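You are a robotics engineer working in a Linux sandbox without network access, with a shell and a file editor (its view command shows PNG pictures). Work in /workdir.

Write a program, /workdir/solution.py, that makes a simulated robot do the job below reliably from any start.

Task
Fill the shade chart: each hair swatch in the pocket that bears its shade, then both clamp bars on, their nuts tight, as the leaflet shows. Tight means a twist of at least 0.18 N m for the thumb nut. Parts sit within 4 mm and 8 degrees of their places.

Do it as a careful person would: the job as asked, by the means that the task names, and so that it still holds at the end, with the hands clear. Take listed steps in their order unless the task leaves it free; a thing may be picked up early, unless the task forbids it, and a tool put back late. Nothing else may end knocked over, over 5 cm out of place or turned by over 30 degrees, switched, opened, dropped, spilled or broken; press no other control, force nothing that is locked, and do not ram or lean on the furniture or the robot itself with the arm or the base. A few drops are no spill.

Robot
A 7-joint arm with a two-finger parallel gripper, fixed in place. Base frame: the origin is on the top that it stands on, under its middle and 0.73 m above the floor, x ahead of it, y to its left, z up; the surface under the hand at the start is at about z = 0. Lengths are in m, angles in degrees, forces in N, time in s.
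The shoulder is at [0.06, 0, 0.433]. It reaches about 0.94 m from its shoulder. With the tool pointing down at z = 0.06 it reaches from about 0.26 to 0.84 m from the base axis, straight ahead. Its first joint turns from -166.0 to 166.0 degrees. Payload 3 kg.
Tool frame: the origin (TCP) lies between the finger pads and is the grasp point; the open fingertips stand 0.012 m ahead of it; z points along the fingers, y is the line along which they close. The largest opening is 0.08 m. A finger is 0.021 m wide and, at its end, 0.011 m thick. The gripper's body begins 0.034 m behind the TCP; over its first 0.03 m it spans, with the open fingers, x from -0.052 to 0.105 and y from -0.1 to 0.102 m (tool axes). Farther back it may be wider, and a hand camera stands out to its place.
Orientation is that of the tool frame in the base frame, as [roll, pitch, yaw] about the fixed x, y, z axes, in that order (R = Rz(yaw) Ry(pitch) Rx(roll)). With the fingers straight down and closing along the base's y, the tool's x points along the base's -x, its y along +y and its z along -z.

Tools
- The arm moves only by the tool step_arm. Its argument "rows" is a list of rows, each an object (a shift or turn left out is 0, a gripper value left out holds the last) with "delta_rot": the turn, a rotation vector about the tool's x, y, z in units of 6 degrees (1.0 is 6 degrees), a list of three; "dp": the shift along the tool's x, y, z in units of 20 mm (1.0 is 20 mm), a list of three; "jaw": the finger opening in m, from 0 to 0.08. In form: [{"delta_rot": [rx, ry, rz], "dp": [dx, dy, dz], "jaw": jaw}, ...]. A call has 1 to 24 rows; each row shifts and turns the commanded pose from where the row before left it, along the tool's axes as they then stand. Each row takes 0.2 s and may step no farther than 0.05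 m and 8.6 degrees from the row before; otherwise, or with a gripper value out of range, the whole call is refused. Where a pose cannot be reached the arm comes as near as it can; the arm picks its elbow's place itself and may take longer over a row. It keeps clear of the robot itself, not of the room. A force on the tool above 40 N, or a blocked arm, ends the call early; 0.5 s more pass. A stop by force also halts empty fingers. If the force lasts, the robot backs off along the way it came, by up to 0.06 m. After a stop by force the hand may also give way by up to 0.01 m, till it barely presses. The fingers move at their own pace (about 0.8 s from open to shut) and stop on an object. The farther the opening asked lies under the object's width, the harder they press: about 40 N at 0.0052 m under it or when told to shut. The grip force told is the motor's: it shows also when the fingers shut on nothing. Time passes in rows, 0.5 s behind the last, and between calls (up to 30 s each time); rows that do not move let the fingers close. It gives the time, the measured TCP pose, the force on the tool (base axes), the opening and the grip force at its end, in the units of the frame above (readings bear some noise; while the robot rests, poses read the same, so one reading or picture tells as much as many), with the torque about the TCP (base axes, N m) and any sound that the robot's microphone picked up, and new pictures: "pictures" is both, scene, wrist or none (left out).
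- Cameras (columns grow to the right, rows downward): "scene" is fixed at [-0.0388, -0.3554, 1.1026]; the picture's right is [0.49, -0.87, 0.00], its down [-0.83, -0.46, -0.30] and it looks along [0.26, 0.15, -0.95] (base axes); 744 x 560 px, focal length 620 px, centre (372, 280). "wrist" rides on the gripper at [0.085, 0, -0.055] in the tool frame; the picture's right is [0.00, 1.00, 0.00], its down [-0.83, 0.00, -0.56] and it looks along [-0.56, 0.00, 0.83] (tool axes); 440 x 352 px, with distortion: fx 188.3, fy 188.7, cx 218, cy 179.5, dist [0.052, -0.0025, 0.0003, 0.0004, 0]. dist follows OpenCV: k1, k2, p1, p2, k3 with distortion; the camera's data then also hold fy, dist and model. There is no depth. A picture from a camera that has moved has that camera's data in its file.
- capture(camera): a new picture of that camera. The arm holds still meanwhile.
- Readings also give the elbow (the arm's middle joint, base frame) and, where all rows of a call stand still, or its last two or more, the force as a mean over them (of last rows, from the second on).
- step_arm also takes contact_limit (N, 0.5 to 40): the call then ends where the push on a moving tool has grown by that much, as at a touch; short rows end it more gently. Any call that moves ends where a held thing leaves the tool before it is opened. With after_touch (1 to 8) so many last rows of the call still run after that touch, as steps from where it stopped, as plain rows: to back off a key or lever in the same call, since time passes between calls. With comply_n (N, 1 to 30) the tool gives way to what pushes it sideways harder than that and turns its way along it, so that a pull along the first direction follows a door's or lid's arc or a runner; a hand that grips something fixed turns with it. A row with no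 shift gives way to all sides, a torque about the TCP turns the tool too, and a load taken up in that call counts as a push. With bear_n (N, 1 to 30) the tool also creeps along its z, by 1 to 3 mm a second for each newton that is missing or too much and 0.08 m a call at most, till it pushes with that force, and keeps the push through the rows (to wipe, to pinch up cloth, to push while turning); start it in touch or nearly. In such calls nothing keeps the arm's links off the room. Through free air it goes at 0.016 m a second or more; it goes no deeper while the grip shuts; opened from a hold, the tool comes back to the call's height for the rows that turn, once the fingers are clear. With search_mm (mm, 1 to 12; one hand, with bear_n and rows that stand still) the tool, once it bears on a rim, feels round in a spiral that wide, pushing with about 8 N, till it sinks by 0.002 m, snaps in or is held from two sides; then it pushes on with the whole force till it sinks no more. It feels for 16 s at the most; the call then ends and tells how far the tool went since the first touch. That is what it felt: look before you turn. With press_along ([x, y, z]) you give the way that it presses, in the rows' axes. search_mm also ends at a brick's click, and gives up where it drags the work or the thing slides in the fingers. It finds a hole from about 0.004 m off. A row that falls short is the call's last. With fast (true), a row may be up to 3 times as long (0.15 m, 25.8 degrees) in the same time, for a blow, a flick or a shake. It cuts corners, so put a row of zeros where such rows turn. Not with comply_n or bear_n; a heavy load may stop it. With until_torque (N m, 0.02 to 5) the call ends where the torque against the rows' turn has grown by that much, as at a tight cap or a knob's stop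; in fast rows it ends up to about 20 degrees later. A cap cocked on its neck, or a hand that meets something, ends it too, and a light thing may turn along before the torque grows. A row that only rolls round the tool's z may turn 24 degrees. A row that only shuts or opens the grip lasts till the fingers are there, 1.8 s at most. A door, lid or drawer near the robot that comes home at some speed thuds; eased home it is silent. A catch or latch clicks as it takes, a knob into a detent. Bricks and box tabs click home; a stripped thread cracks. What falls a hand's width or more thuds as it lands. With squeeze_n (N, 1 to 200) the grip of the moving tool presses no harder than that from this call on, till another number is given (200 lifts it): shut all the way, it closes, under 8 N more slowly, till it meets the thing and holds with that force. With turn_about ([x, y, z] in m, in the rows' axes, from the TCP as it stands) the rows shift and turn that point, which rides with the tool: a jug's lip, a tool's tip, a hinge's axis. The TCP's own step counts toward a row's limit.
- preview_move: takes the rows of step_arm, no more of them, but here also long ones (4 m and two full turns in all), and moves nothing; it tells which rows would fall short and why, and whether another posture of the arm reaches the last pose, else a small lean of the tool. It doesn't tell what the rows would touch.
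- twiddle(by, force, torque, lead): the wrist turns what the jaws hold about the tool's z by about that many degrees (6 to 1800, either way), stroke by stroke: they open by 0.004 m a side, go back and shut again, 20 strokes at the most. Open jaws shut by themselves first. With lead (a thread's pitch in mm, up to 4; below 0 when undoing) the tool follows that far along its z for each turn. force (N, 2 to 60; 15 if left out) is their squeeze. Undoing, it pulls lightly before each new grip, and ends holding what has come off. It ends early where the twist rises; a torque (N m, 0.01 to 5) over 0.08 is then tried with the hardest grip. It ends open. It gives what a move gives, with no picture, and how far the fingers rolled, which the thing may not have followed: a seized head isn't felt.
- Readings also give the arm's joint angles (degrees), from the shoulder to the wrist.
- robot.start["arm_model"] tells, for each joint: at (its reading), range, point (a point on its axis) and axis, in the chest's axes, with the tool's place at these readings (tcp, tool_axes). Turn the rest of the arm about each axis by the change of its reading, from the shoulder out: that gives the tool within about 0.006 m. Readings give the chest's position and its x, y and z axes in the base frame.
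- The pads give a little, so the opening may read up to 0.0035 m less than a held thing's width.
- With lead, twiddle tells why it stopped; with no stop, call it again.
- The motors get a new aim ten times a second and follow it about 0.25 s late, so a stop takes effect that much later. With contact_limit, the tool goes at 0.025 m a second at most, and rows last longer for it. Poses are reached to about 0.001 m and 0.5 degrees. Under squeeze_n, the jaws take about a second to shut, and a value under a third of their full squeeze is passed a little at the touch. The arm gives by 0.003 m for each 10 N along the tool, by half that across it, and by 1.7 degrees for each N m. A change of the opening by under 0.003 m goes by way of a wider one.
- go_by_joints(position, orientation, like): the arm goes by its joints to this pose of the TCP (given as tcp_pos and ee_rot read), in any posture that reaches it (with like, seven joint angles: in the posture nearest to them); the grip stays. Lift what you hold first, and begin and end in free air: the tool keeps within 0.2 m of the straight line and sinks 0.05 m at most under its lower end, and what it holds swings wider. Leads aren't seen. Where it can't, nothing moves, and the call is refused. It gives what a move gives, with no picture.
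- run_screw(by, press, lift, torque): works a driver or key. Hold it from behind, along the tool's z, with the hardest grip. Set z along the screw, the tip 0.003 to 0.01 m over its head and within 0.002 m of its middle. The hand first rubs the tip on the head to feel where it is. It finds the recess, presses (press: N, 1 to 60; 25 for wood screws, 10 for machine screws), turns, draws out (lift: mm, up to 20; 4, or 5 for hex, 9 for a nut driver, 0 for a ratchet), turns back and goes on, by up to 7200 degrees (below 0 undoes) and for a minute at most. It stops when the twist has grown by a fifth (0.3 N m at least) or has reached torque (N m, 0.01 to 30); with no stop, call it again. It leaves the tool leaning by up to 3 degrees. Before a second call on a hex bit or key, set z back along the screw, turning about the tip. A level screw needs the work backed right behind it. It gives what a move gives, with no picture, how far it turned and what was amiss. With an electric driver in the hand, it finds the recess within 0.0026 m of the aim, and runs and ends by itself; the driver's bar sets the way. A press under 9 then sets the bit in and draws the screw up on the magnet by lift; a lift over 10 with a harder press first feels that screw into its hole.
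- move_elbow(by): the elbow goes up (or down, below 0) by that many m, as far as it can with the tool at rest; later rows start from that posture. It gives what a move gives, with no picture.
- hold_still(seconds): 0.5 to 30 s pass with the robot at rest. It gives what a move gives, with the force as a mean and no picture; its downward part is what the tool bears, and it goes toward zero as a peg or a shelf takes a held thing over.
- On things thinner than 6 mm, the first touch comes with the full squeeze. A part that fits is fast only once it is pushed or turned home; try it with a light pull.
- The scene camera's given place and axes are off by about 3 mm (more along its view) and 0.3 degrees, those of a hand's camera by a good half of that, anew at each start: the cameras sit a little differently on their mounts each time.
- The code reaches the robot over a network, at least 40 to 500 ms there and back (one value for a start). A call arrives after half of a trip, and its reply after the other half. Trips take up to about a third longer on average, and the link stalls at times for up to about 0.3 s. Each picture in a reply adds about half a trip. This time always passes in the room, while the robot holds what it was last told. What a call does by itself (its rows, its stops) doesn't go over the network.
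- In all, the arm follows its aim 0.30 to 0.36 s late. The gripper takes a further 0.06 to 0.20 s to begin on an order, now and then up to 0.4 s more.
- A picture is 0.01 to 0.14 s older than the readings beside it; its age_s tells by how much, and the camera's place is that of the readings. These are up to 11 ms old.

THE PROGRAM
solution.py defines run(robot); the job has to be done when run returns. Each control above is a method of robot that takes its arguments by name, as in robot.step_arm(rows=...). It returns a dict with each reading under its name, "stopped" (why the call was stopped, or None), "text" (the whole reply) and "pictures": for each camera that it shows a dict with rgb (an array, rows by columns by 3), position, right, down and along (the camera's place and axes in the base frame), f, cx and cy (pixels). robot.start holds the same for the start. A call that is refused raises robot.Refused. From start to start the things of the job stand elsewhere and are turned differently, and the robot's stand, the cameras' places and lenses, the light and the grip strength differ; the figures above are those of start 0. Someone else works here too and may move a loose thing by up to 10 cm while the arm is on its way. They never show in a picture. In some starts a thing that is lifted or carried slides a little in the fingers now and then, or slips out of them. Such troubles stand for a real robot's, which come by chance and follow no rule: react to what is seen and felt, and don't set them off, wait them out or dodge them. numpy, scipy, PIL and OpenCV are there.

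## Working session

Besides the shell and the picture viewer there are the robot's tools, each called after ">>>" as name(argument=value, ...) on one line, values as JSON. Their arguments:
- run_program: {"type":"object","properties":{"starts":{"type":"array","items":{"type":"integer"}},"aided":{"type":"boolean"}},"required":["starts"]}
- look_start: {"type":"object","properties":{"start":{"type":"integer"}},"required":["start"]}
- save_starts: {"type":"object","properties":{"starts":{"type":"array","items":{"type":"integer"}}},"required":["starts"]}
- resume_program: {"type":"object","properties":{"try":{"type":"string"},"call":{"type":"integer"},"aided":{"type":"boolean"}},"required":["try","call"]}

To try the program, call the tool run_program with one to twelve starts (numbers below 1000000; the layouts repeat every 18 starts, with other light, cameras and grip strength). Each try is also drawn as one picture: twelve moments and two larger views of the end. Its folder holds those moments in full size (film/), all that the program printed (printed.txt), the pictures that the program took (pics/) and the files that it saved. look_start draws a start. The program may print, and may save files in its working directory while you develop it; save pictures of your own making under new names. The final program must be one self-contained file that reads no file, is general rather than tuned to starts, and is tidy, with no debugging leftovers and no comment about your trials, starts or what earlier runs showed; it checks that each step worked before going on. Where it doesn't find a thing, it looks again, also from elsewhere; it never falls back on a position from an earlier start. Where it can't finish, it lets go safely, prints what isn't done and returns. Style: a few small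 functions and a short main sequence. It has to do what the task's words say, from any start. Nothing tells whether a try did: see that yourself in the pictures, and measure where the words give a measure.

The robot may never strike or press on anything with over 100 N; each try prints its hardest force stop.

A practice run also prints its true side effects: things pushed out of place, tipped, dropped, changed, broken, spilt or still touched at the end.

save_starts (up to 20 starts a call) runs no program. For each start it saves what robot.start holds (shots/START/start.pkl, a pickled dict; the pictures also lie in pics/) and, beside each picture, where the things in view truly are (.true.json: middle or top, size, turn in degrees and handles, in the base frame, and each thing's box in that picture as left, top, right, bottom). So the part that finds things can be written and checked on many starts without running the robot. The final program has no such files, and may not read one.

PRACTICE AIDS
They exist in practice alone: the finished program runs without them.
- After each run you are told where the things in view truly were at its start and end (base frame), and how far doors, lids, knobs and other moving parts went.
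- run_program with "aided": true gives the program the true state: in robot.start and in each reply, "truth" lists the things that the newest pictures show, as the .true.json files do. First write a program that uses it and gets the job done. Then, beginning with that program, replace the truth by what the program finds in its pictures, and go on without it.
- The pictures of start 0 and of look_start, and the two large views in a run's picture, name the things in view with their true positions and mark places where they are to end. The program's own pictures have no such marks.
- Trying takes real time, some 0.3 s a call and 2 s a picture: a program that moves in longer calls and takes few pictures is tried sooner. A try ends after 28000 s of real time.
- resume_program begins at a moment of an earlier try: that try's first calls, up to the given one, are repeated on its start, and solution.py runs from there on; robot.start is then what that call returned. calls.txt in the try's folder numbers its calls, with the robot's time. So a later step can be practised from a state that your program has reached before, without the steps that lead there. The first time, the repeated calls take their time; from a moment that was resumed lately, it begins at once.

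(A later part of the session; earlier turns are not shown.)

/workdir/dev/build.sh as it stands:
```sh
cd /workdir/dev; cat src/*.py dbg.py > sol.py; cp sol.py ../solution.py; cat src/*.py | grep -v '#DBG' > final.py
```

```bash
cd /workdir/dev; cat src/e_job.py; cat dbg.py; cat ev.sh; cat x11.py
```

```text
# ---------------------------------------------------------------- picking up and setting down

@dataclass(eq=False)
class Grip:
    """A hand pose in a part's frame, the opening to come with, the part's width there and how far it may be off."""
    pose: np.ndarray
    opening: float
    width: float
    play: float = 0.003


def tips(x, height, heading, lean):
    """The hand pose whose lowest fingertip corner stands at this height; lengths in mm."""
    angle = np.radians(lean)
    return hand_pose(x * MM, 0, (height + 12 * np.cos(angle) + 10.5 * abs(np.sin(angle))) * MM, heading, lean)


LEANS = (0, 15, 30, -15, -30)
FITTING = {'swatch': [Grip(tips(x, height, 0, lean), opening, 0.018) for opening in (0.03, 0.024)
                      for lean, x, height in ((20, 13, 5.2), (25, 12.3, 5.5), (30, 11.7, 6), (10, 14, 5.8), (38, 10.3, 7.5))],
           'bar': [Grip(tips(x, 2, 0, lean), 0.028, 0.016) for x in (0, 30, 60, 90) for lean in (10, 20, 30, 40)],
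           'nut': [Grip(tips(0, 3.5, 0, lean), opening, 0.026) for opening in (0.04, 0.033) for lean in (20, 30, 10, 40)]}
MOVING = {'swatch': [Grip(tips(x, height, heading, lean), opening, width) for x, height, headings, opening, width in (
              (0, 6, (0, 180), 0.027, 0.018), (-28, 3, (90, -90), 0.08, 0.07),
              (0, 13.5, (0, 180), 0.025, 0.018), (-44, 3, (0, 180), 0.036, 0.027)) for lean in LEANS for heading in headings],
          'bar': [Grip(tips(x, 2, 0, lean), 0.028, 0.016) for x in (0, 30, -30, 60, -60, 90, -90) for lean in (0, 20, 40)],
          'nut': [Grip(tips(0, height, 0, lean), 0.035, 0.026) for height in (4, 13) for lean in LEANS]}
ROLLING = {'swatch': [Grip(tips(-28, 3, heading, -25), 0.08, 0.07) for heading in (90, -90)],
           'nut': [Grip(tips(0, 4, 0, -25), 0.042, 0.026)]}
FETCHING = {kind: [Grip(tips(x, height, heading, lean), opening, 0.021, 0.011)
                   for x in places for height in heights for lean in LEANS for heading in (0, 180) for opening in openings]
            for kind, places, heights, openings in (('swatch', (-42, -35, 0), (2, 5, 8), (0.04, 0.034)),
                                                    ('bar', (0, 30, -30, 60, -60, 90, -90), (1, 4), (0.032,)),
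                                                    ('nut', (0,), (2, 5, 8), (0.042, 0.036)))}
TURNS = {'swatch': [0], 'bar': [0, 180], 'nut': range(0, 360, 15)}


def turned(part, grip):
    """The poses in which a part looks the same, those with the least roll of the hand first."""
    turns = (0, 180) if (part.kind, part.quarters) == ('nut', 1) else TURNS[part.kind]
    return sorted((part.pose @ level(heading=turn) for turn in turns), key=lambda pose: abs(polar(pose @ grip.pose)[3]))


def grip_slack(bench, pose, grip, others):
    """The room for gripping a part at this pose, between the other things."""
    room = 3 * clearance(pose @ grip.pose @ fingers(grip.opening), others) - 0.002
    return room if room < 0 else min(room, bench.access(pose @ grip.pose, grip.opening))


def choose_grip(bench, part, grips):
    """The grip with the most room and the part's pose for it, or None; grips come with the room they have elsewhere."""
    others = bench.low_things(but=part)
    options = ((grip, pose, room) for grip, room in grips if room > 0 for pose in turned(part, grip))
    best = roomiest(options, lambda option: min(option[2], grip_slack(bench, option[1], option[0], others)))
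    return best and best[:2]


def pick(bench, part, grip, pose):
    """Grips a part that lies at the pose."""
    arm, goal = bench.arm, pose @ grip.pose
    bench.go(raised(goal, 0.018), grip.opening)
    arm.trim(raised(goal, 0.018))
    arm.lower(goal[2, 3], 5, 0.005)
    if arm.pose[2, 3] > goal[2, 3] + 0.001 + grip.play / 2:
        bench.shunned.append(polar(goal))
        raise Setback('the fingers met something on the way down')
    arm.grip(0, picture=True, squeeze_n=200)
    width = arm.gap
    note('gripped', width)  #DBG
    if abs(width - grip.width + 0.001) > grip.play:
        arm.grip(grip.opening)
        raise Setback(f'the fingers closed to {width / MM:.0f} mm')
    lying = level(*arm.pose[:2, 3], pose[2, 3], heading_of(arm.pose) - heading_of(grip.pose)) @ level(-grip.pose[0, 3])
    bench.loose.remove(part)
    bench.held = Part(part.kind, between(arm.pose, lying), colour=part.colour)


def measure_hold(bench):
    """Finds where between the fingers the part has been gripped, and keeps the picture of its top."""
    held, view = bench.held, bench.view()
    shift = slide(view, held.kind, view.tool @ held.pose, 0.004)
    note('slide', None if shift is None else shift * 1e3, truth_gap(Part(held.kind, view.tool @ held.pose @ level(shift or 0))))  #DBG
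    if shift is None:
        raise Setback('its edge does not show between the fingers')
    held.pose = held.pose @ level(shift)
    held.face = face_of(view, view.tool @ held.pose)


def release(bench):
    """Opens just enough to let go, and gives the part that was held."""
    part, bench.held = bench.held, None
    bench.arm.grip(min(bench.arm.gap + 0.0045, 0.08))
    return part


def free_spots(bench):
    """Places on the table with their headings, those near the hand and pointing away from the robot first."""
    spots = [(from_polar(azimuth, radius, 0, 0, 0)[:2, 3], azimuth, turn) for azimuth in range(-120, 121, 3)
             for radius in np.arange(0.3, 0.55, 0.025) for turn in range(-90, 91, 30)]
    spots.sort(key=lambda spot: np.linalg.norm(spot[0] - bench.arm.pose[:2, 3]) + 0.001 * abs(spot[2]))
    return (level(*place, 0, azimuth + turn) for place, azimuth, turn in spots if bench.table.find_simplex(place) >= 0)


def park(bench, next_grip=None, roll=0):
    """Sets the held part down where the next grip has room, rolled by an angle about the line between the fingers."""
    arm, held, low = bench.arm, bench.held, bench.low_things()
    axis = level(z=0.009, heading=heading_of(np.linalg.inv(held.pose)))
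    hold = Grip(axis @ twist(turn=(0, roll, 0)) @ np.linalg.inv(held.pose @ axis), min(arm.gap + 0.005, 0.08), arm.gap)

    def slack(spot):
        room = clearance(spot @ SHAPES[held.kind], low) - 0.01
        for grip in (next_grip or FITTING[held.kind][0], hold):
            room = room if room < 0 else min(room, grip_slack(bench, spot, grip, low))
        return room if room < 0 else min(room, bench.access(spot @ hold.pose, hold.opening, bench.load()))
    spot = roomiest(free_spots(bench), slack)
    if spot is None:
        raise Setback('there is no room to set it down')
    bench.go(raised(spot @ hold.pose, 0.025))
    arm.lower(arm.aim[2, 3] - clearance(arm.aim @ fingers(arm.gap), TABLE), 3)
    bench.check_hold()
    part = release(bench)
    part.pose = spot
    bench.loose.append(part)
    return part


def anywhere(grips):
    return [(grip, PLENTY) for grip in grips]


def make_room(bench, part, next_grip=None):
    """Moves a part that is hard to get at to a free spot, or else the neighbour that is in the way."""
    for other in sorted(bench.loose, key=lambda other: (other is not part, clearance(other.boxes(), part.boxes())))[:3]:
        found = choose_grip(bench, other, anywhere(MOVING[other.kind]))
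        if found:
            note('move', other.kind, MOVING[other.kind].index(found[0]), other is part)  #DBG
            pick(bench, other, *found)
            return park(bench, next_grip if other is part else None)
    raise Setback('there is no room for the fingers')


def set_upright(bench, part):
    """Rolls a part that lies on its side or its top, a quarter turn at a time."""
    found = choose_grip(bench, part, anywhere(ROLLING[part.kind]))
    if not found:
        return make_room(bench, part, ROLLING[part.kind][0])
    grip, pose = found
    for _ in range(part.quarters):
        pick(bench, part, grip, pose)
        part = park(bench, grip, 80)
        pose = part.pose


def topple(bench, bar):
    """Pushes over a bar that stands on its side between the fingers."""
    arm = bench.arm
    start = bar.pose @ tips(between(bar.pose, arm.aim)[0, 3] / MM, 11, heading_of(between(bar.pose, arm.aim)), polar(arm.aim)[4])
    arm.follow(line(arm.aim, start, 0.005), 0.026)
    arm.follow(line(arm.aim, raised(start @ level(y=0.022), 0.004), 0.002))


def fetch(bench, stray):
    """Brings a part that has fallen askew or onto something to a free spot on the table."""
    grips = ((grip, 5 * clearance(stray.pose @ grip.pose @ fingers(grip.opening), TABLE)) for grip in FETCHING[stray.kind])
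    found = choose_grip(bench, stray, grips)
    if not found:
        raise Setback('there is no room for the fingers where it has fallen')
    grip, pose = found
    note('fetch', FETCHING[stray.kind].index(grip), grip.pose[:3, 3] * 1e3, polar(pose @ grip.pose))  #DBG
    bench.loose.append(stray)
    pick(bench, stray, grip, pose)
    bench.held.pose, width = np.linalg.inv(grip.pose), bench.arm.gap
    part = park(bench)
    if part.kind == 'bar' and width < 0.013:
        topple(bench, part)


def recover(bench, seat):
    """Frees the hand and finds the loose parts anew. A part that doesn't show, or keeps failing, is fetched."""
    doubted = seat.setbacks % 2 == 0
    for _ in range(4):
        try:
            if bench.held is not None:
                park(bench)
            views, part = bench.search(seat), bench.part_for(seat)
            if part and not doubted:
                return
            doubted, bench.loose = False, [other for other in bench.loose if other is not part]
            fetch(bench, bench.find_fallen(seat, views))
        except Setback as setback:
            print(f'{seat.name}: {setback}')
            note('SETBACK in recover', seat.name, setback)  #DBG


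# ---------------------------------------------------------------- fitting

HOVER = {'swatch': 0.024, 'bar': 0.032, 'nut': 0.022}
DEPTH = {'swatch': 0.0012, 'bar': 0.0015, 'nut': 0.008}


def look_at(bench, part):
    """Looks at a part from close by, and gives it as it lies now."""
    azimuth, radius = polar(part.pose @ hand_pose(0, 0, 0, 0))[:2]
    heading = heading_of(turned(part, FITTING[part.kind][0])[0])
    spot = part.pose[:2, 3]
    viewpoints = [level(*spot, 0, heading) @ hand_pose(0.04, 0, 0.1, 0, 15),
                  from_polar(azimuth, max(radius + 0.06, 0.34), 0.1, 0, 30),
                  *(level(*spot, 0, azimuth + roll) @ hand_pose(0.02, 0, z, 0, 0) for z in (0.12, 0.2) for roll in (0, 90, -90, 180))]
    for pose in itertools.islice((pose for pose in viewpoints if bench.slack(pose, 0.04, passing=True) >= PLENTY), 2):
        view = bench.look(pose)
        bars = [refit_bar(view, bench.tint, other) or other for other in bench.loose if other.kind == 'bar']
        seen = [other for other in bench.sightings([view], bars) if other not in bench.loose
                and (other.kind == 'bar' or apart(other.pose, part.pose) < 0.09)]
        bench.loose = distinct(seen + bench.loose)
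        for other in seen:
            if other.kind == part.kind and apart(other.pose, part.pose) < 0.02:
                note('seen', other.kind, other.pose[:2, 3] * 1e3, heading_of(other.pose), other.score, truth_gap(other))  #DBG
                return other
    raise Setback('it does not lie where it was seen')


def seat_for(bench, seat, grip, pose):
    """The hand pose that puts a part, held at this pose in the hand, in its seat, and the room there."""
    load = pose @ SHAPES[seat.kind]

    def slack(goal):
        room = bench.slack(goal, grip.width + 0.005, load)
        return room if room < 0 else min(room, bench.access(raised(goal, HOVER[seat.kind]), grip.width, load))
    goal = roomiest((place @ np.linalg.inv(pose) for place in turned(seat, grip)[:5]), slack)
    return goal, -1 if goal is None else slack(goal)


def insert(bench, seat, grip):
    """Carries the held part to its seat and puts it in."""
    arm, held = bench.arm, bench.held
    goal, _ = seat_for(bench, seat, grip, held.pose)
    if goal is None:
        raise Setback('there is no room at its place')
    above = raised(goal, HOVER[seat.kind])
    view = bench.look(above)
    note('carried', arm.gap, likeness(view, held.face, view.tool @ held.pose, 0.5), likeness(view, held.face, view.tool @ held.pose, 6))  #DBG
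    if seat.kind == 'swatch' and likeness(view, held.face, view.tool @ held.pose, 0.5) < 0.5:
        raise Setback('it has shifted between the fingers')
    arm.trim(above)
    bench.check_hold()
    arm.lower(goal[2, 3] - 0.002, 10)
    bench.check_hold()
    note('lowered', (arm.pose[:3, 3] - goal[:3, 3]) @ bench.chart[:3, :3] * 1e3, arm.reply['wrist_force'])  #DBG
    if arm.pose[2, 3] > goal[2, 3] + DEPTH[seat.kind]:
        arm.feel_in(4, 10)
        note('felt', (arm.pose[:3, 3] - goal[:3, 3]) @ bench.chart[:3, :3] * 1e3, str(arm.reply['stopped'])[:60])  #DBG
    if arm.pose[2, 3] > goal[2, 3] + DEPTH[seat.kind] + 0.001:
        raise Setback('it did not go in')


def check_seat(bench, seat, grip):
    """Lets go of the part in the seat and looks at it; one that does not sit right is gripped again."""
    arm, part = bench.arm, release(bench)
    pose = arm.pose @ part.pose
    part.pose = level(*pose[:2, 3], seat.pose[2, 3], heading_of(pose))
    if seat.kind == 'swatch':
        view = bench.look(bench.way_up(arm.aim, arm.gap)[0])
        note('sits', likeness(view, part.face, seat.pose, 2), likeness(view, part.face, seat.pose, 6))  #DBG
        sits = likeness(view, part.face, seat.pose, 2) > 0.4
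    else:
        sits = bar_sits(bench.look(bench.chart @ hand_pose(*OVER_CHART[0])), bench.tint, seat.pose)
    if not sits:
        bench.loose.append(part)
        pick(bench, part, grip, part.pose)
        raise Setback('it does not sit right')


def make_ready(bench, seat):
    """Looks at the seat's part and clears what hinders; gives it with the grip for fitting it and its pose for that."""
    for _ in range(5):
        if bench.held is not None:
            park(bench)
        if bench.part_for(seat) is None:
            raise Setback('it is not to be seen')
        part = look_at(bench, bench.part_for(seat))
        if seat.kind == 'swatch' and part is not bench.part_for(seat):
            continue
        if part.quarters:
            set_upright(bench, part)
            continue
        grips = ((grip, seat_for(bench, seat, grip, np.linalg.inv(grip.pose))[1]) for grip in FITTING[part.kind])
        found = choose_grip(bench, part, grips)
        if found:
            note('grip', FITTING[part.kind].index(found[0]), polar(found[0].pose)[4], found[0].pose[0, 3], found[0].opening)  #DBG
            return part, *found
        make_room(bench, part)
    raise Setback('it cannot be brought to lie ready')


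def fit(bench, seat):
    part, grip, pose = make_ready(bench, seat)
    pick(bench, part, grip, pose)
    measure_hold(bench)
    insert(bench, seat, grip)
    if seat.kind == 'nut':
        release(bench)
    else:
        check_seat(bench, seat, grip)
    bench.empty.remove(seat)
    bench.filled.append(seat)


def fill(bench, seats):
    """Brings the right parts to those of the seats that are empty. After a setback, a seat waits for the others."""
    waiting = [seat for seat in seats if seat in bench.empty]
    while waiting:
        seat = waiting.pop(0)
        note('=====', seat.name)  #DBG
        try:
            fit(bench, seat)
        except Setback as setback:
            print(f'{seat.name}: {setback}')
            note('SETBACK', seat.name, setback)  #DBG
            seat.setbacks += 1
            if seat.setbacks > 7:
                raise Setback(f'{seat.name} could not be fitted') from setback
            recover(bench, seat)
            waiting.append(seat)


def fill_pockets(bench, seats):
    """Fills the far row and then the near one, and looks whether every swatch is still in its pocket."""
    for _ in range(3):
        fill(bench, seats[:6])
        fill(bench, seats[6:])
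        views = bench.look_over_chart()
        note('loops', [round(float(loop_shows(views, bench.tint, seat)), 2) for seat in seats])  #DBG
        gone = [seat for seat in seats if loop_shows(views, bench.tint, seat) < 0.3]
        if not gone:
            return
        bench.filled, bench.empty = [seat for seat in seats if seat not in gone], gone + bench.empty
    raise Setback('the swatches do not stay in their pockets')


# ---------------------------------------------------------------- tightening

TIGHT, FIRM = 0.22, 0.3
LEAST_TURN, USUAL_TURN, MOST_TURN = 1400, 2400, 4000


def on_nut(seat, heading, lean):
    return level(*seat.pose[:3, 3], heading) @ tips(0, 4.5, 0, lean)


def stroke_range(bench, seat, lean):
    """The hand's headings between which it can swing round a nut at this lean."""
    azimuth = polar(seat.pose @ hand_pose(0, 0, 0, 0))[0]

    def fits(way, angle):
        return bench.slack(on_nut(seat, azimuth + way * angle, lean), 0.036) > 0.002
    return [azimuth + way * max(itertools.takewhile(partial(fits, way), range(0, 91, 5)), default=0) for way in (1, -1)]


def swing(arm, seat, lean, heading, step):
    """The poses of a swing round the nut from where the hand is; the first stands still, for the fingers to move."""
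    now = heading_of(arm.aim)
    now = polar(arm.aim)[0] + wrapped(now - polar(arm.aim)[0])
    return [arm.aim, *(on_nut(seat, at, lean) for at in np.linspace(now, heading, int(abs(heading - now) / step) + 2)[1:])]


def pull_tight(arm, poses):
    """Turns the nut on step by step with the hardest grip, till it is firm; gives the most twist borne twice running."""
    idle, before, most = arm.reply['ft_torque'][2], 0, 0
    arm.grip(0, squeeze_n=200)
    for pose in poses:
        arm.follow([pose])
        borne = arm.reply['ft_torque'][2] - idle
        note('twist', round(borne, 2))  #DBG
        before, most = borne, max(most, min(before, borne))
        if most > FIRM:
            break
    return most


def tighten(bench, seat):
    """Screws a nut that stands on its stud down, by strokes about the stud's axis with a light grip, and pulls it tight."""
    arm = bench.arm
    lean, first, last = max(((lean, *stroke_range(bench, seat, lean)) for lean in (0, 10, 20, 30, 40)),
                            key=lambda stroke: stroke[1] - stroke[2] - 2 * stroke[0])
    note('range', lean, first, last)  #DBG
    to, middle = partial(swing, arm, seat, lean), (first + last) / 2
    arm.follow([arm.aim, *line(arm.aim, on_nut(seat, middle, lean), 0.003)], 0.036)
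    arm.trim(on_nut(seat, middle, lean))
    turned, resists, tight, twists = 0, False, False, []
    while not tight and turned < MOST_TURN and first > last:
        arm.follow(to(first, 20), 0.035, fast=True)
        if resists or turned > USUAL_TURN:
            twists.append(pull_tight(arm, to(last, 3)[1:21]))
            resists, tight = twists[-1] > TIGHT, twists[-1] > FIRM or sum(borne > TIGHT for borne in twists) >= 3
        else:
            resists = not arm.follow(to(last, 8), 0, squeeze_n=12, until_torque=0.13)
        turned += wrapped(first - heading_of(arm.aim) - 90) + 90
        note('stroke', round(turned), resists, tight, arm.gap)  #DBG
        if arm.gap < 0.02:
            break
    arm.follow(to(middle, 8), 0.035)
    if not tight or turned < LEAST_TURN:
        raise Setback(f'the {seat.name} ' + ('is stuck before it is down' if tight else 'does not get tight'))


# ---------------------------------------------------------------- the job

def withdraw(bench):
    """Sets down what the hand still holds, and takes the hand clear of everything."""
    arm = bench.arm
    with suppress(Setback):
        if bench.held is not None:
            park(bench)
    with suppress(Setback):
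        if bench.held is not None:
            arm.lower(0.015, 3)
            release(bench)
        bench.go(from_polar(polar(arm.aim)[0], 0.38, 0.3, 0, 0))


def run(robot):
    bench, tight = Bench(robot), 0
    try:
        bench.study()
        pockets, bars, studs = ([seat for seat in bench.empty if seat.kind == kind] for kind in SHAPES)
        fill_pockets(bench, pockets)
        fill(bench, bars)
        for stud in studs:
            fill(bench, [stud])
            tighten(bench, stud)
            tight += 1
        print('The chart is filled, both bars are on and both nuts are tight.')
    except Setback as trouble:
        missing = ', '.join(seat.name for seat in bench.empty) if bench.empty or bench.filled else 'all parts'
        print(f'Not done, because {trouble}. Not fitted: {missing or "none"}. Nuts not tight: {2 - tight}.')
    withdraw(bench)


import pickle, time, traceback
np.set_printoptions(suppress=True, precision=2, linewidth=220)
_S = {'n': 0, 'clock': 0, 'log': [], 'truth': None, 'file': None}
def note(*a):
    if _S['file'] is None: return
    print(f"[{_S['n']:4d} {_S['clock']:6.1f}]", *[round(float(x), 4) if isinstance(x, (float, np.floating)) else x for x in a], file=_S['file'], flush=True)
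def truth_gap(part):
    best = None
    for t in _S['truth'] or []:
        if part.kind in t['name']:
            sw = part.kind == 'swatch'
            P = level(*t['centre'][:2], 0, t['yaw'] + (90 if sw else 0)) @ level(.028 if sw else 0)
            if best is None or apart(P, part.pose) < best[0]:
                e = between(P, part.pose); best = (apart(P, part.pose), t['name'], (e[:2, 3] * 1e3).round(1), round(heading_of(e), 1))
    return best and best[1:]
class _Spy:
    def __init__(self, robot): self._r = robot; self.start = robot.start; self.Refused = robot.Refused
    def __getattr__(self, name):
        def call(**k):
            try: r = getattr(self._r, name)(**k)
            finally: _S['n'] += 1
            _S['clock'] = r.get('clock', _S['clock'])
            if r.get('truth'): _S['truth'] = r['truth']
            c = dict(r)
            if c.get('pictures'): c['pictures'] = {n: {a: b for a, b in p.items() if a != 'rgb'} for n, p in c['pictures'].items()}
            _S['log'].append((_S['n'], name, k, c))
            if name == 'preview_move' and 'every row is in reach' not in r['text']: note('PREVIEW', r['text'][:200].replace('\n', ' '))
            if r.get('sound') or 'sound' in r['text']: note('SOUND', [l for l in r['text'].split('\n') if 'sound' in l])
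            return r
        return call
_run = run
_Bench_init = Bench.__init__
def _init(self, robot): _Bench_init(self, robot); _S['bench'] = self
Bench.__init__ = _init
def run(robot):
    _S['file'] = open('log.txt', 'w'); t = time.time()
    try: _run(_Spy(robot))
    except Exception: note(traceback.format_exc()); print(traceback.format_exc()[-300:])
    finally:
        note('END real', time.time() - t, 'cpu', time.process_time())
        b = _S.get('bench')
        pickle.dump({'log': _S['log'], 'bench': b and {k: ([vars(p) if isinstance(p, Part) else p for p in v] if isinstance(v, list) else v) for k, v in vars(b).items() if k not in ('arm', 'held', 'table')}}, open('log.pkl', 'wb'))
# usage: ev.sh run [n]
grep -E "DROP|RECOVERED|stray|fetch|SETBACK|gripped|Trace|Error" ../runs/$1/log.txt | awk '/DROP|SETBACK/{p=1} p&&!/gripped/{print;g=/fetch/} /gripped/&&g{print;g=0}' | sed 's/np.float64//g; s/array//g; s/ hair swatch//g; s/  */ /g' | cut -c1-150 | head -${2:-30}


_insert = insert
def insert(bench, seat, grip):
    """lets some parts fall on or near the chart, to try the recovery"""
    rng = _S.setdefault('rng', np.random.default_rng(int(abs(bench.chart[0, 3]) * 1e7)))
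    arm = bench.arm
    if seat.setbacks == 0 and rng.random() < {'swatch': .3, 'bar': .5, 'nut': .5}[seat.kind]:
        for k in range(80):
            goal = bench.chart @ hand_pose(rng.uniform(-.08, .13), rng.choice([-1, 1]) * rng.uniform(.02, .19), rng.uniform(.085, .11), rng.uniform(-50, 50), 20)
            if bench.slack(goal, .03, bench.load(), True) >= PLENTY: break
        bench.go(goal)
        arm.grip(arm.gap + .02); arm.grip(0, picture=True)
        note('DROP', seat.name, between(bench.chart, goal)[:3, 3] * 1e3)
        bench.check_hold()
    _insert(bench, seat, grip)
_recover = recover
def recover(bench, seat):
    note('RECOVER', seat.name, seat.setbacks)
    _recover(bench, seat)
    note('RECOVERED', seat.name, bench.part_for(seat) and (bench.part_for(seat).quarters, truth_gap(bench.part_for(seat))))
```

```bash
cd /workdir/dev; cat lg.py; echo ------; cat q16.py; echo ------; cat fake.py; echo -----; cat h1.py; echo ----; cat show.py; ls ../runs | tail -40
```

```text
import pickle,glob,cv2,numpy as np,sys
from show import sheet
class Run:
    def __init__(s,name):
        s.dir=glob.glob(f'/workdir/runs/{name}*')[0] if not name.startswith('/') else name
        d=pickle.load(open(s.dir+'/log.pkl','rb'));s.log=d['log'];s.bench=d['bench']
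        files=sorted(glob.glob(s.dir+'/pics/*_wrist.png'),key=lambda f:int(f.split('/')[-1].split('_')[0]))
        P=[e for e in s.log if e[3].get('pictures') and 'wrist' in e[3]['pictures']]
        files=files[len(files)-len(P):]
        s.files={e[0]:f for e,f in zip(P,files)};s.by={e[0]:e for e in s.log}
    def reply(s,n):
        r=s.by[n][3]
        if n in s.files: r['pictures']['wrist']['rgb']=cv2.imread(s.files[n])[:,:,::-1].copy()
        return r
    def rgb(s,n): return s.reply(n)['pictures']['wrist']['rgb']
    def calls(s,a,b):
        for n,name,k,r in s.log:
            if a<=n<=b and name!='preview_move':
                print(n,r['clock'],name,len(k.get('rows',[])),{x:y for x,y in k.items() if x not in('rows','press_along')},r['tcp_pos'],r['ee_rot'],r['wrist_force'],r['ft_torque'],r['finger_gap'],r['gripper_force'],(r['stopped'] or '')[:60],[l for l in r['text'].split('\n') if not l.startswith(('clock','tcp','ee_','wrist','ft_','finger','gripper','joint','elbow','chest','stopped','picture','truth'))])

def newleaf(B):
    import sol
    F=B['leaflet'][0].copy();F[:3,:3]/=np.linalg.norm(F[:3,:3],axis=0)
    return F@sol.level(z=-.1415)@sol.twist(turn=(0,-20,0))@sol.LEAFLET
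if __name__=='__main__':
    R=Run(sys.argv[1])
    if sys.argv[2]=='calls': R.calls(int(sys.argv[3]),int(sys.argv[4]))
    elif sys.argv[2]=='list': print(list(R.files))
    else:
        ims=[R.rgb(int(n)).copy() for n in sys.argv[2].split(',')]
        if len(sys.argv)>5:
            x0,y0,x1,y1=map(int,sys.argv[5].split(','));ims=[i[y0:y1,x0:x1].copy() for i in ims]
        sheet(ims,int(sys.argv[3]),float(sys.argv[4]),'s1')
------
"""stray finder benchmark on run 021 (drops.pkl) and 022"""
from lg import *
from sol import *
import time,os
ORDER='black brown gold cream grey orange red pink purple blue teal green'.split()
NOM={'bar':np.float32([0,*PINK]),'nut':np.float32([-.8,*WHITE])}
def kind(t): return ([k for k in SHAPES if k in t['name']]+[None])[0]
def report(p,T):
    c,h=np.array(T['centre']),T['yaw']+(90 if p.kind=='swatch' else 0)
    mid=placed(p.pose,(-.028,0,.009) if p.kind=='swatch' else MIDDLE[p.kind])
    e=level(heading=-h)[:3,:3]@(mid-c)*1e3;dh=(wrapped(heading_of(p.pose)-h)+90)%180-90 if p.kind!='nut' else 0
    return f"{p.score:.2f} {e.round().astype(int)} {dh:.0f}",e,dh
def cases(name):
    R=Run(name);B=R.bench;fs=list(R.files);L=open(R.dir+'/log.txt').read().split('\n')
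    b=Bench.__new__(Bench);b.__dict__.update(B);b.filled=[];b.leaflet=newleaf(B)
    view=lambda n:View(R.reply(n),B['mount'])
    V=[view(n) for n in fs[:6]];P=b.sightings(V);b.table=around([corners(b.board[0]),*(p.pose[None,:3,3] for p in P)])
    T0=[t for n in fs[:6] for t in R.by[n][3]['truth'] if kind(t)=='swatch']
    hair={min(T0,key=lambda t:np.linalg.norm(placed(p.pose,(-.028,0,0))[:2]-t['centre'][:2]))['name']:p.colour for p in P if p.kind=='swatch'}
    def part(t):
        k=kind(t);sw=k=='swatch'
        return Part(k,level(*t['centre'][:2],t['centre'][2]-(.006 if k=='bar' else .009),t['yaw']+90*sw+180*(t['tilt']>135))@level(.028*sw),colour=hair[t['name']] if sw else NOM[k])
    def seated(t):
        x,y,z=placed(np.linalg.inv(b.chart),t['centre'])*1e3
        if kind(t)=='swatch': return any(abs(x+28-px)<4 and abs(y-py)<4 for px,py in POCKETS) and abs(z-19)<2 and t['tilt']<10
        return z>33 and abs(y)<4 and abs(abs(x)-52.5)<4
    def truths(ns):
        D={}
        for n in ns:
            for t in R.by[n][3]['truth']:
                if kind(t): D[t['name'],tuple(np.round(t['centre'],2))]=t
        return list(D.values())
    odd=lambda t:not seated(t) and not(t['centre'][2]<.0095 and t['tilt']<3)
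    if name.startswith('021'):
        nall=[int(l[1:5]) for l in L if 'ALL' in l][0];last=[n for n in fs if n>nall];TA=truths(last)
        for d in pickle.load(open(R.dir+'/drops.pkl','rb')):
            T=[t for t in TA if t['name']==d['truth']['name'] and np.linalg.norm(np.array(t['centre'])-d['truth']['centre'])<.003]
            if T and odd(T[0]): yield b,T[0],part(T[0]),[part(t) for t in TA if t is not T[0]],[view(n) for n in last],[view(n) for n in [n for n in fs if n>d['n']][:3] if R.by[n][3]['tcp_pos'][2]<.13 and np.linalg.norm(np.array(R.by[n][3]['tcp_pos'][:2])-T[0]['centre'][:2])<.05]
    else:
        done=[];r=0
        for i,l in enumerate(L):
            if ' RECOVER ' in l or 'in recover' in l: r=int(l[1:5])
            if '] stray' in l and '] stray' not in prev:
                n1=int(l[1:5]);n2=[int(m[1:5]) for m in L[i+1:] if 'stray' in m or 'SETBACK' in m][0]
                far=[n for n in fs if r<n<=n1];far=[n for n in far if R.by[n][3]['tcp_pos'][2]>.29][:6]+[n for n in far if R.by[n][3]['tcp_pos'][2]<.2][-6:]
                TA=truths(far);w=l.split('stray ')[1].split()
                for T in TA:
                    if (T['name'].split()[0]==ORDER[int(w[1])-1] if w[0]=='swatch' else kind(T)==w[1] and odd(T)) and not any(np.linalg.norm(np.array(T['centre'])-c)<.003 for c in done):
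                        done.append(T['centre'])
                        yield b,T,part(T),[part(t) for t in TA if t is not T],[view(n) for n in far],[view(n) for n in fs if n1<n<=n2]
            if any(k in l for k in ('] stray','SETBACK','fetch','RECOVER')): prev=l
if __name__=='__main__':
  for name in sys.argv[1:]:
    for b,T,like,others,far,close in cases(name):
        sup=np.concatenate([b.board,solids(others)]);hid=np.concatenate([b.leaflet,STAND,solids(o for o in others if resemblance(o.colour,like)>0)])
        if os.environ.get('DULL') and T['name'].split()[0] not in 'black brown cream grey thumb': continue
        im=lambda V:[resemblance(evenly_lit(v,b.tint,b.board[:1]),like) for v in V]
        f=find_stray(far,im(far),like,sup,hid,b.table)
        ok=np.linalg.norm(report(f,T)[1][:2])<40
        g=find_stray(far+close,im(far+close),like,sup,hid,around(corners(x) for x in (f if ok else like).boxes()))
        r,e,dh=report(g,T)
        print(f"{name[2]}/{name[9:]} {T['name'][:6]:6s} z{T['centre'][2]*1e3:.0f} t{T['tilt']} | {f.score:.2f}{'' if ok else ' MISS'} | {len(close)} {r}",'BAD' if np.abs(e[:2]).max()>4.5 or abs(e[2]-(3 if T['tilt']>135 else -1))>4.5 or 12<abs(dh)<(80 if T['tilt']==90 else 99) else '',flush=True)
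------
"""kinematic stand-in for the robot: exercises the planning only"""
import sys,pickle,time,io,contextlib
import numpy as np, sol
from sol import *
L=pickle.load(open('/workdir/dev/layouts.pkl','rb'))
ORDER='black brown gold cream grey orange red pink purple blue teal green'.split()
class Fake:
    class Refused(Exception): pass
    def __init__(s):
        s.pose=hand_pose(.484,.035,.268,0);s.gap=.08;s.roll=0;s.n=0;s.rows=0;s.width=None;s.path=[];s.start=s.reply()
    def reply(s,stopped=None):
        return {'tcp_pos':s.pose[:3,3].tolist(),'ee_rot':Rotation.from_matrix(s.pose[:3,:3]).as_euler('xyz',degrees=True).tolist(),'finger_gap':s.gap,'stopped':stopped,'text':'','joint angles':[0]*6+[-s.roll],'wrist_force':[0,0,0],'ft_torque':[0,0,0],'gripper_force':0,'clock':0,'pictures':{'wrist':{'position':[0,0,0],'right':[1,0,0],'down':[0,1,0],'along':[0,0,1]}}}
    def step_arm(s,rows,**k):
        s.n+=1;s.rows+=len(rows);assert 1<=len(rows)<=24
        for r in rows:
            d,w=np.array(r.get('dp',[0,0,0]))*.02,np.array(r.get('delta_rot',[0,0,0]))*6;f=3 if k.get('fast') else 1
            assert np.linalg.norm(d)<=.05*f and np.linalg.norm(w)<=8.6*f,(d,w)
            s.pose=s.pose@twist(d,w);s.path.append(s.pose)
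            if 'jaw' in r: s.gap=r['jaw'] if r['jaw'] or not s.width else s.width-.001
        return s.reply()
    def preview_move(s,rows): return {'text':'every row is in reach'}
def layout(i,turn=0,shift=(0,0),seed=None):
    chart,lf,parts=L[i];G=level(*shift,0,turn)
    return G@chart,G@lf,[(k,n,G@p) for k,n,p in parts]
def setup(lay):
    chart,lf,parts=lay;robot=Fake();bench=Bench(robot)
    bench.board,bench.leaflet,bench.chart=chart@CHART,lf@LEAFLET,chart
    bench.loose=[Part(k,p,1,np.array([0,ORDER.index(n),0.]) if n else None) for k,n,p in parts]
    bench.table=around([corners(bench.board[0]), *(part.pose[None, :3, 3] for part in bench.loose)])
    bench.empty=[Seat('swatch',chart@level(x*MM,y*MM,.01),shade=np.array([0,k,0.]),name=f'swatch {k+1}') for k,(x,y) in enumerate(POCKETS)]
    bench.empty+=[Seat(kind,chart@level(x*MM,0,z,90),name=f'{row} {kind}') for kind,z in (('bar',.029),('nut',.041)) for x,row in zip(ROWS,('far','near'))]
    return robot,bench
-----
from fake import *
sol.View=lambda r,m:type('V',(),{'colour':None,'tool':tool_pose(r)})();sol.slide=lambda *a:0.;sol.refit_bar=lambda *a:None;sol.face_of=lambda *a:0;sol.likeness=lambda *a:1;sol.bar_sits=lambda *a:True
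Bench.sightings=lambda s,v,b=None:[Part(p.kind,p.pose,1,p.colour,None,p.quarters) for p in s.loose]
Bench.look_around=lambda s,*a:[]
Arm.raise_elbow=lambda s:None
sol.pull_tight=lambda arm,poses:(arm.grip(0),arm.follow(poses),.35)[2]
Bench.unwind=lambda s:ev.append('UNWIND')
_pick=sol.pick
def pick(bench,part,grip,pose):
    bench.arm.robot.width=grip.width
    for n,G in (('',FITTING),('m',MOVING),('r',ROLLING)):
        if grip in G.get(part.kind,[]): ev.append(f'{n}{part.kind[0]}{G[part.kind].index(grip)}')
    return _pick(bench,part,grip,pose)
sol.pick=pick
def nt(*a):
    if a[0]=='go' and a[3]>2: ev.append('~')
    if a[0]=='range': ev.append(f'({a[1]},{round(a[2]-a[3])})')
    if a[0]=='SETBACK': ev.append(f'[{a[1]}: {a[2]}]')
sol.note=nt
def trial(lay,label,over=()):
    global ev
    robot,bench=setup(lay);ev=[];t=time.time();seats=list(bench.empty)
    for k in over: bench.loose[k].quarters=2*(bench.loose[k].kind!='bar')
    try:
        with contextlib.redirect_stdout(io.StringIO()):
            for step in (seats[:6], seats[6:12], seats[12:14]): fill(bench, step)
            for seat in seats[14:]: fill(bench,[seat]);tighten(bench,seat)
    except Setback as e: ev.append(f'FAIL {e}')
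    withdraw(bench)
    print(label,' '.join(e for e in ev if e!='~' and not(e[0] in 'sbn' and e[1:].isdigit()))[:330],'|',ev.count('~'),robot.rows,round(time.time()-t),flush=True)
if __name__=='__main__':
    for i in map(int,sys.argv[1:]): trial(layout(i),i)
----
import sys,pickle,cv2,numpy as np
from geo import save
def sheet(ims,cols,scale,name='s'):
    ims=[cv2.resize(i,None,fx=scale,fy=scale,interpolation=cv2.INTER_CUBIC) for i in ims]
    H=max(i.shape[0] for i in ims);W=max(i.shape[1] for i in ims)
    ims=[cv2.copyMakeBorder(i,0,H-i.shape[0],0,W-i.shape[1],0) for i in ims]
    while len(ims)%cols: ims.append(ims[0]*0)
    save(name,np.vstack([np.hstack(ims[i:i+cols]) for i in range(0,len(ims),cols)]))
if __name__=='__main__':
    S=pickle.load(open(f'/workdir/runs/{sys.argv[1]}/shots.pkl','rb'))
    idx=[int(i) for i in sys.argv[2].split(',')]
    sheet([S[i]['pictures']['wrist']['rgb'] for i in idx],int(sys.argv[3]),float(sys.argv[4]),sys.argv[5] if len(sys.argv)>5 else 's')
016_start1
017_start0
017_start16
017_start3
017_start8
018_start0
019_start0
019_start3
019_start4
019_start9
020_start18
020_start19
020_start20
020_start21
020_start22
020_start23
020_start24
020_start26
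020_start28
020_start34
021_start18
021_start19
021_start20
021_start21
021_start22
021_start23
021_start24
021_start28
021_start34
021_start7
022_start18
022_start19
022_start20
022_start21
022_start22
022_start23
022_start24
022_start28
022_start34
022_start7
```

```bash
cd /workdir/dev; cp -r src src_022b; sed -i 's/im=lambda V:\[resemblance(evenly_lit(v,b.tint,b.board\[:1\]),like) for v in V\]/K=float(os.environ.get("K",0));im=lambda V:[resemblance(K*evenly_lit(v,b.tint,b.board[:1])+(1-K)*v.against(b.tint),like) for v in V]/' q16.py; sh build.sh; R="$(ls ../runs | grep -E '^02[12]_')"; (time DULL=1 K=0 python q16.py $R > k0.txt) 2>&1 | grep real & (DULL=1 K=0.5 python q16.py $R > k5.txt); wait; paste -d'|' <(cut -c1-75 k0.txt | awk '{printf "%-72s\n",$0}') <(cut -d'|' -f2- k5.txt)
```

```text
real	0m0.925sTraceback (most recent call last):
  File "/workdir/dev/q16.py", line 54, in <module>
    for b,T,like,others,far,close in cases(name):
                                     ~~~~~^^^^^^
  File "/workdir/dev/q16.py", line 14, in cases
    R=Run(name);B=R.bench;fs=list(R.files);L=open(R.dir+'/log.txt').read().split('\n')
  File "/workdir/dev/lg.py", line 6, in __init__
    d=pickle.load(open(s.dir+'/log.pkl','rb'));s.log=d['log'];s.bench=d['bench']
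                  ~~~~^^^^^^^^^^^^^^^^^^^^^^^
FileNotFoundError: [Errno 2] No such file or directory: '/workdir/runs/021_start18/log.pkl'
```

```bash
cd /workdir/dev; R="$(ls ../runs/02[12]_*/log.pkl | cut -d/ -f3)"; echo $R; (time DULL=1 K=0 python q16.py $R > k0.txt) 2>&1 | grep real & (DULL=1 K=0.5 python q16.py $R > k5.txt); wait; paste -d'|' <(cut -c1-75 k0.txt | awk '{printf "%-66s\n",$0}') <(cut -d'|' -f2- k5.txt)
```

```text
021_start19 021_start20 021_start21 021_start22 021_start23 021_start24 021_start34 021_start7 022_start18 022_start19 022_start20 022_start21 022_start22 022_start23 022_start24 022_start28 022_start34 022_start7
real	7m27.785s
1/19 thumb  z19 t0 | 0.78 | 3 0.79 [-1 -2  2] 0                   | 0.67 | 3 0.68 [ 2 -3  2] 0 
1/19 thumb  z13 t89 | 0.57 MISS | 1 0.60 [-2  0  3] 0             | 0.46 | 1 0.60 [0 0 5] 0 BAD
1/20 thumb  z13 t151 | 0.79 | 3 0.64 [ 1 -5 -1] 0 BAD             | 0.79 | 3 0.64 [ 1 -5 -1] 0 BAD
1/21 thumb  z19 t0 | 0.84 | 3 0.89 [ 0 -2  1] 0                   | 0.82 | 3 0.89 [ 1 -2  2] 0 
1/21 thumb  z25 t58 | 0.80 | 3 0.85 [ 4 -2 -3] 0                  | 0.72 | 3 0.78 [ 0  2 -6] 0 BAD
1/22 thumb  z19 t0 | 0.79 | 3 0.86 [2 2 2] 0                      | 0.80 | 3 0.88 [ 1 -1  2] 0 
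1/22 thumb  z19 t180 | 0.65 | 3 0.70 [0 4 0] 0                    | 0.69 | 3 0.75 [0 4 1] 0 
1/23 thumb  z31 t0 | 0.57 MISS | 3 0.48 [-23  40  12] 0 BAD       | 0.41 MISS | 3 0.41 [-24  40  11] 0 BAD
1/23 thumb  z31 t0 | 0.55 | 3 0.71 [0 2 8] 0 BAD                  | 0.58 | 3 0.75 [0 1 8] 0 BAD
1/24 thumb  z19 t0 | 0.83 | 1 0.86 [-2  2  5] 0 BAD               | 0.76 | 1 0.81 [-2  1  4] 0 BAD
1/24 thumb  z31 t0 | 0.78 | 3 0.80 [ 1 -1  3] 0                   | 0.81 | 3 0.85 [0 1 5] 0 BAD
1/34 thumb  z13 t89 | 0.57 MISS | 0 0.34 [4 1 2] 0                | 0.46 MISS | 0 0.34 [4 1 2] 0 
1/34 thumb  z19 t0 | 0.77 | 3 0.83 [1 3 3] 0                      | 0.76 | 3 0.82 [0 2 4] 0 BAD
1/7 thumb  z19 t0 | 0.69 | 3 0.68 [-4 -2  0] 0                    | 0.65 | 3 0.54 [-3 -3  1] 0 
1/7 thumb  z9 t180 | 0.48 MISS | 0 0.32 [0 0 0] 0                 | 0.45 MISS | 0 0.32 [0 0 0] 0 
2/18 cream  z19 t0 | 0.58 MISS | 4 0.55 [-28  -5  15] 59 BAD      | 0.57 | 4 0.68 [-26  -1  15] 49 BAD
2/18 cream  z19 t0 | 0.63 | 4 0.70 [-3  0  2] 1                   | 0.74 | 4 0.81 [-3  2 -2] 2 
2/19 grey h z19 t0 | 0.58 | 4 0.49 [ 2 -4  1] 12                  | 0.51 | 4 0.43 [-11  -7   0] 14 BAD
2/20 black  z17 t174 | 0.70 | 0 0.75 [1 1 1] -6                   | 0.63 | 0 0.67 [2 0 0] -5 
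2/20 brown  z9 t0 | 0.45 | 4 0.35 [ 3 -1 -2] 11                   | 0.49 | 4 0.34 [ 0  0 -3] 11 
2/20 brown  z9 t0 | 0.47 | 4 0.75 [ 0 -1  1] 6                    | 0.47 | 4 0.75 [ 0 -1  1] 6 
2/21 grey h z19 t0 | 0.71 | 4 0.78 [-1 -1 -1] 2                   | 0.76 | 4 0.78 [ 0  1 -1] 5 
2/21 cream  z19 t0 | 0.80 | 4 0.85 [ 0  0 -2] 4                   | 0.80 | 4 0.83 [-1 -1 -2] 4 
2/22 thumb  z24 t136 | 0.68 MISS | 4 0.64 [-1  6 -3] 0 BAD        | 0.47 MISS | 4 0.55 [-1  6 -1] 0 BAD
2/24 grey h z23 t90 | 0.67 | 4 0.73 [ 0  0 -1] 84                 | 0.74 | 4 0.80 [-2 -1 -1] 90 
2/28 cream  z19 t0 | 0.80 | 4 0.83 [ 1 -1 -3] 2                   | 0.82 | 4 0.83 [-1  0 -4] 3 
2/28 black  z20 t169 | 0.58 | 3 0.63 [2 0 1] 4                    | 0.54 | 3 0.61 [2 1 4] -1 
2/28 brown  z9 t0 | 0.57 | 4 0.64 [-2  0 -2] 8                    | 0.57 | 4 0.64 [-2  0 -2] 8 
2/28 black  z17 t174 | 0.61 | 3 0.67 [0 0 4] -0                   | 0.59 | 3 0.65 [1 1 4] 3 
2/28 black  z17 t174 | 0.51 | 3 0.57 [1 1 3] -1                   | 0.44 | 3 0.50 [1 0 3] -0 
2/28 brown  z12 t18 | 0.55 | 4 0.42 [-3  1  5] 2 BAD              | 0.55 | 4 0.42 [-4  2  6] 4 BAD
2/34 cream  z31 t0 | 0.70 | 4 0.79 [-2  0 -1] 1                   | 0.78 | 4 0.83 [-2  0  1] -3 
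2/34 black  z7 t174 | 0.63 | 0 0.68 [1 0 6] -3                    | 0.63 | 0 0.68 [1 0 6] -3 
2/7 brown  z23 t6 | 0.46 | 0 0.53 [-1 -7  3] 0 BAD                | 0.35 MISS | 0 0.40 [-1 -7  1] -1 BAD
```

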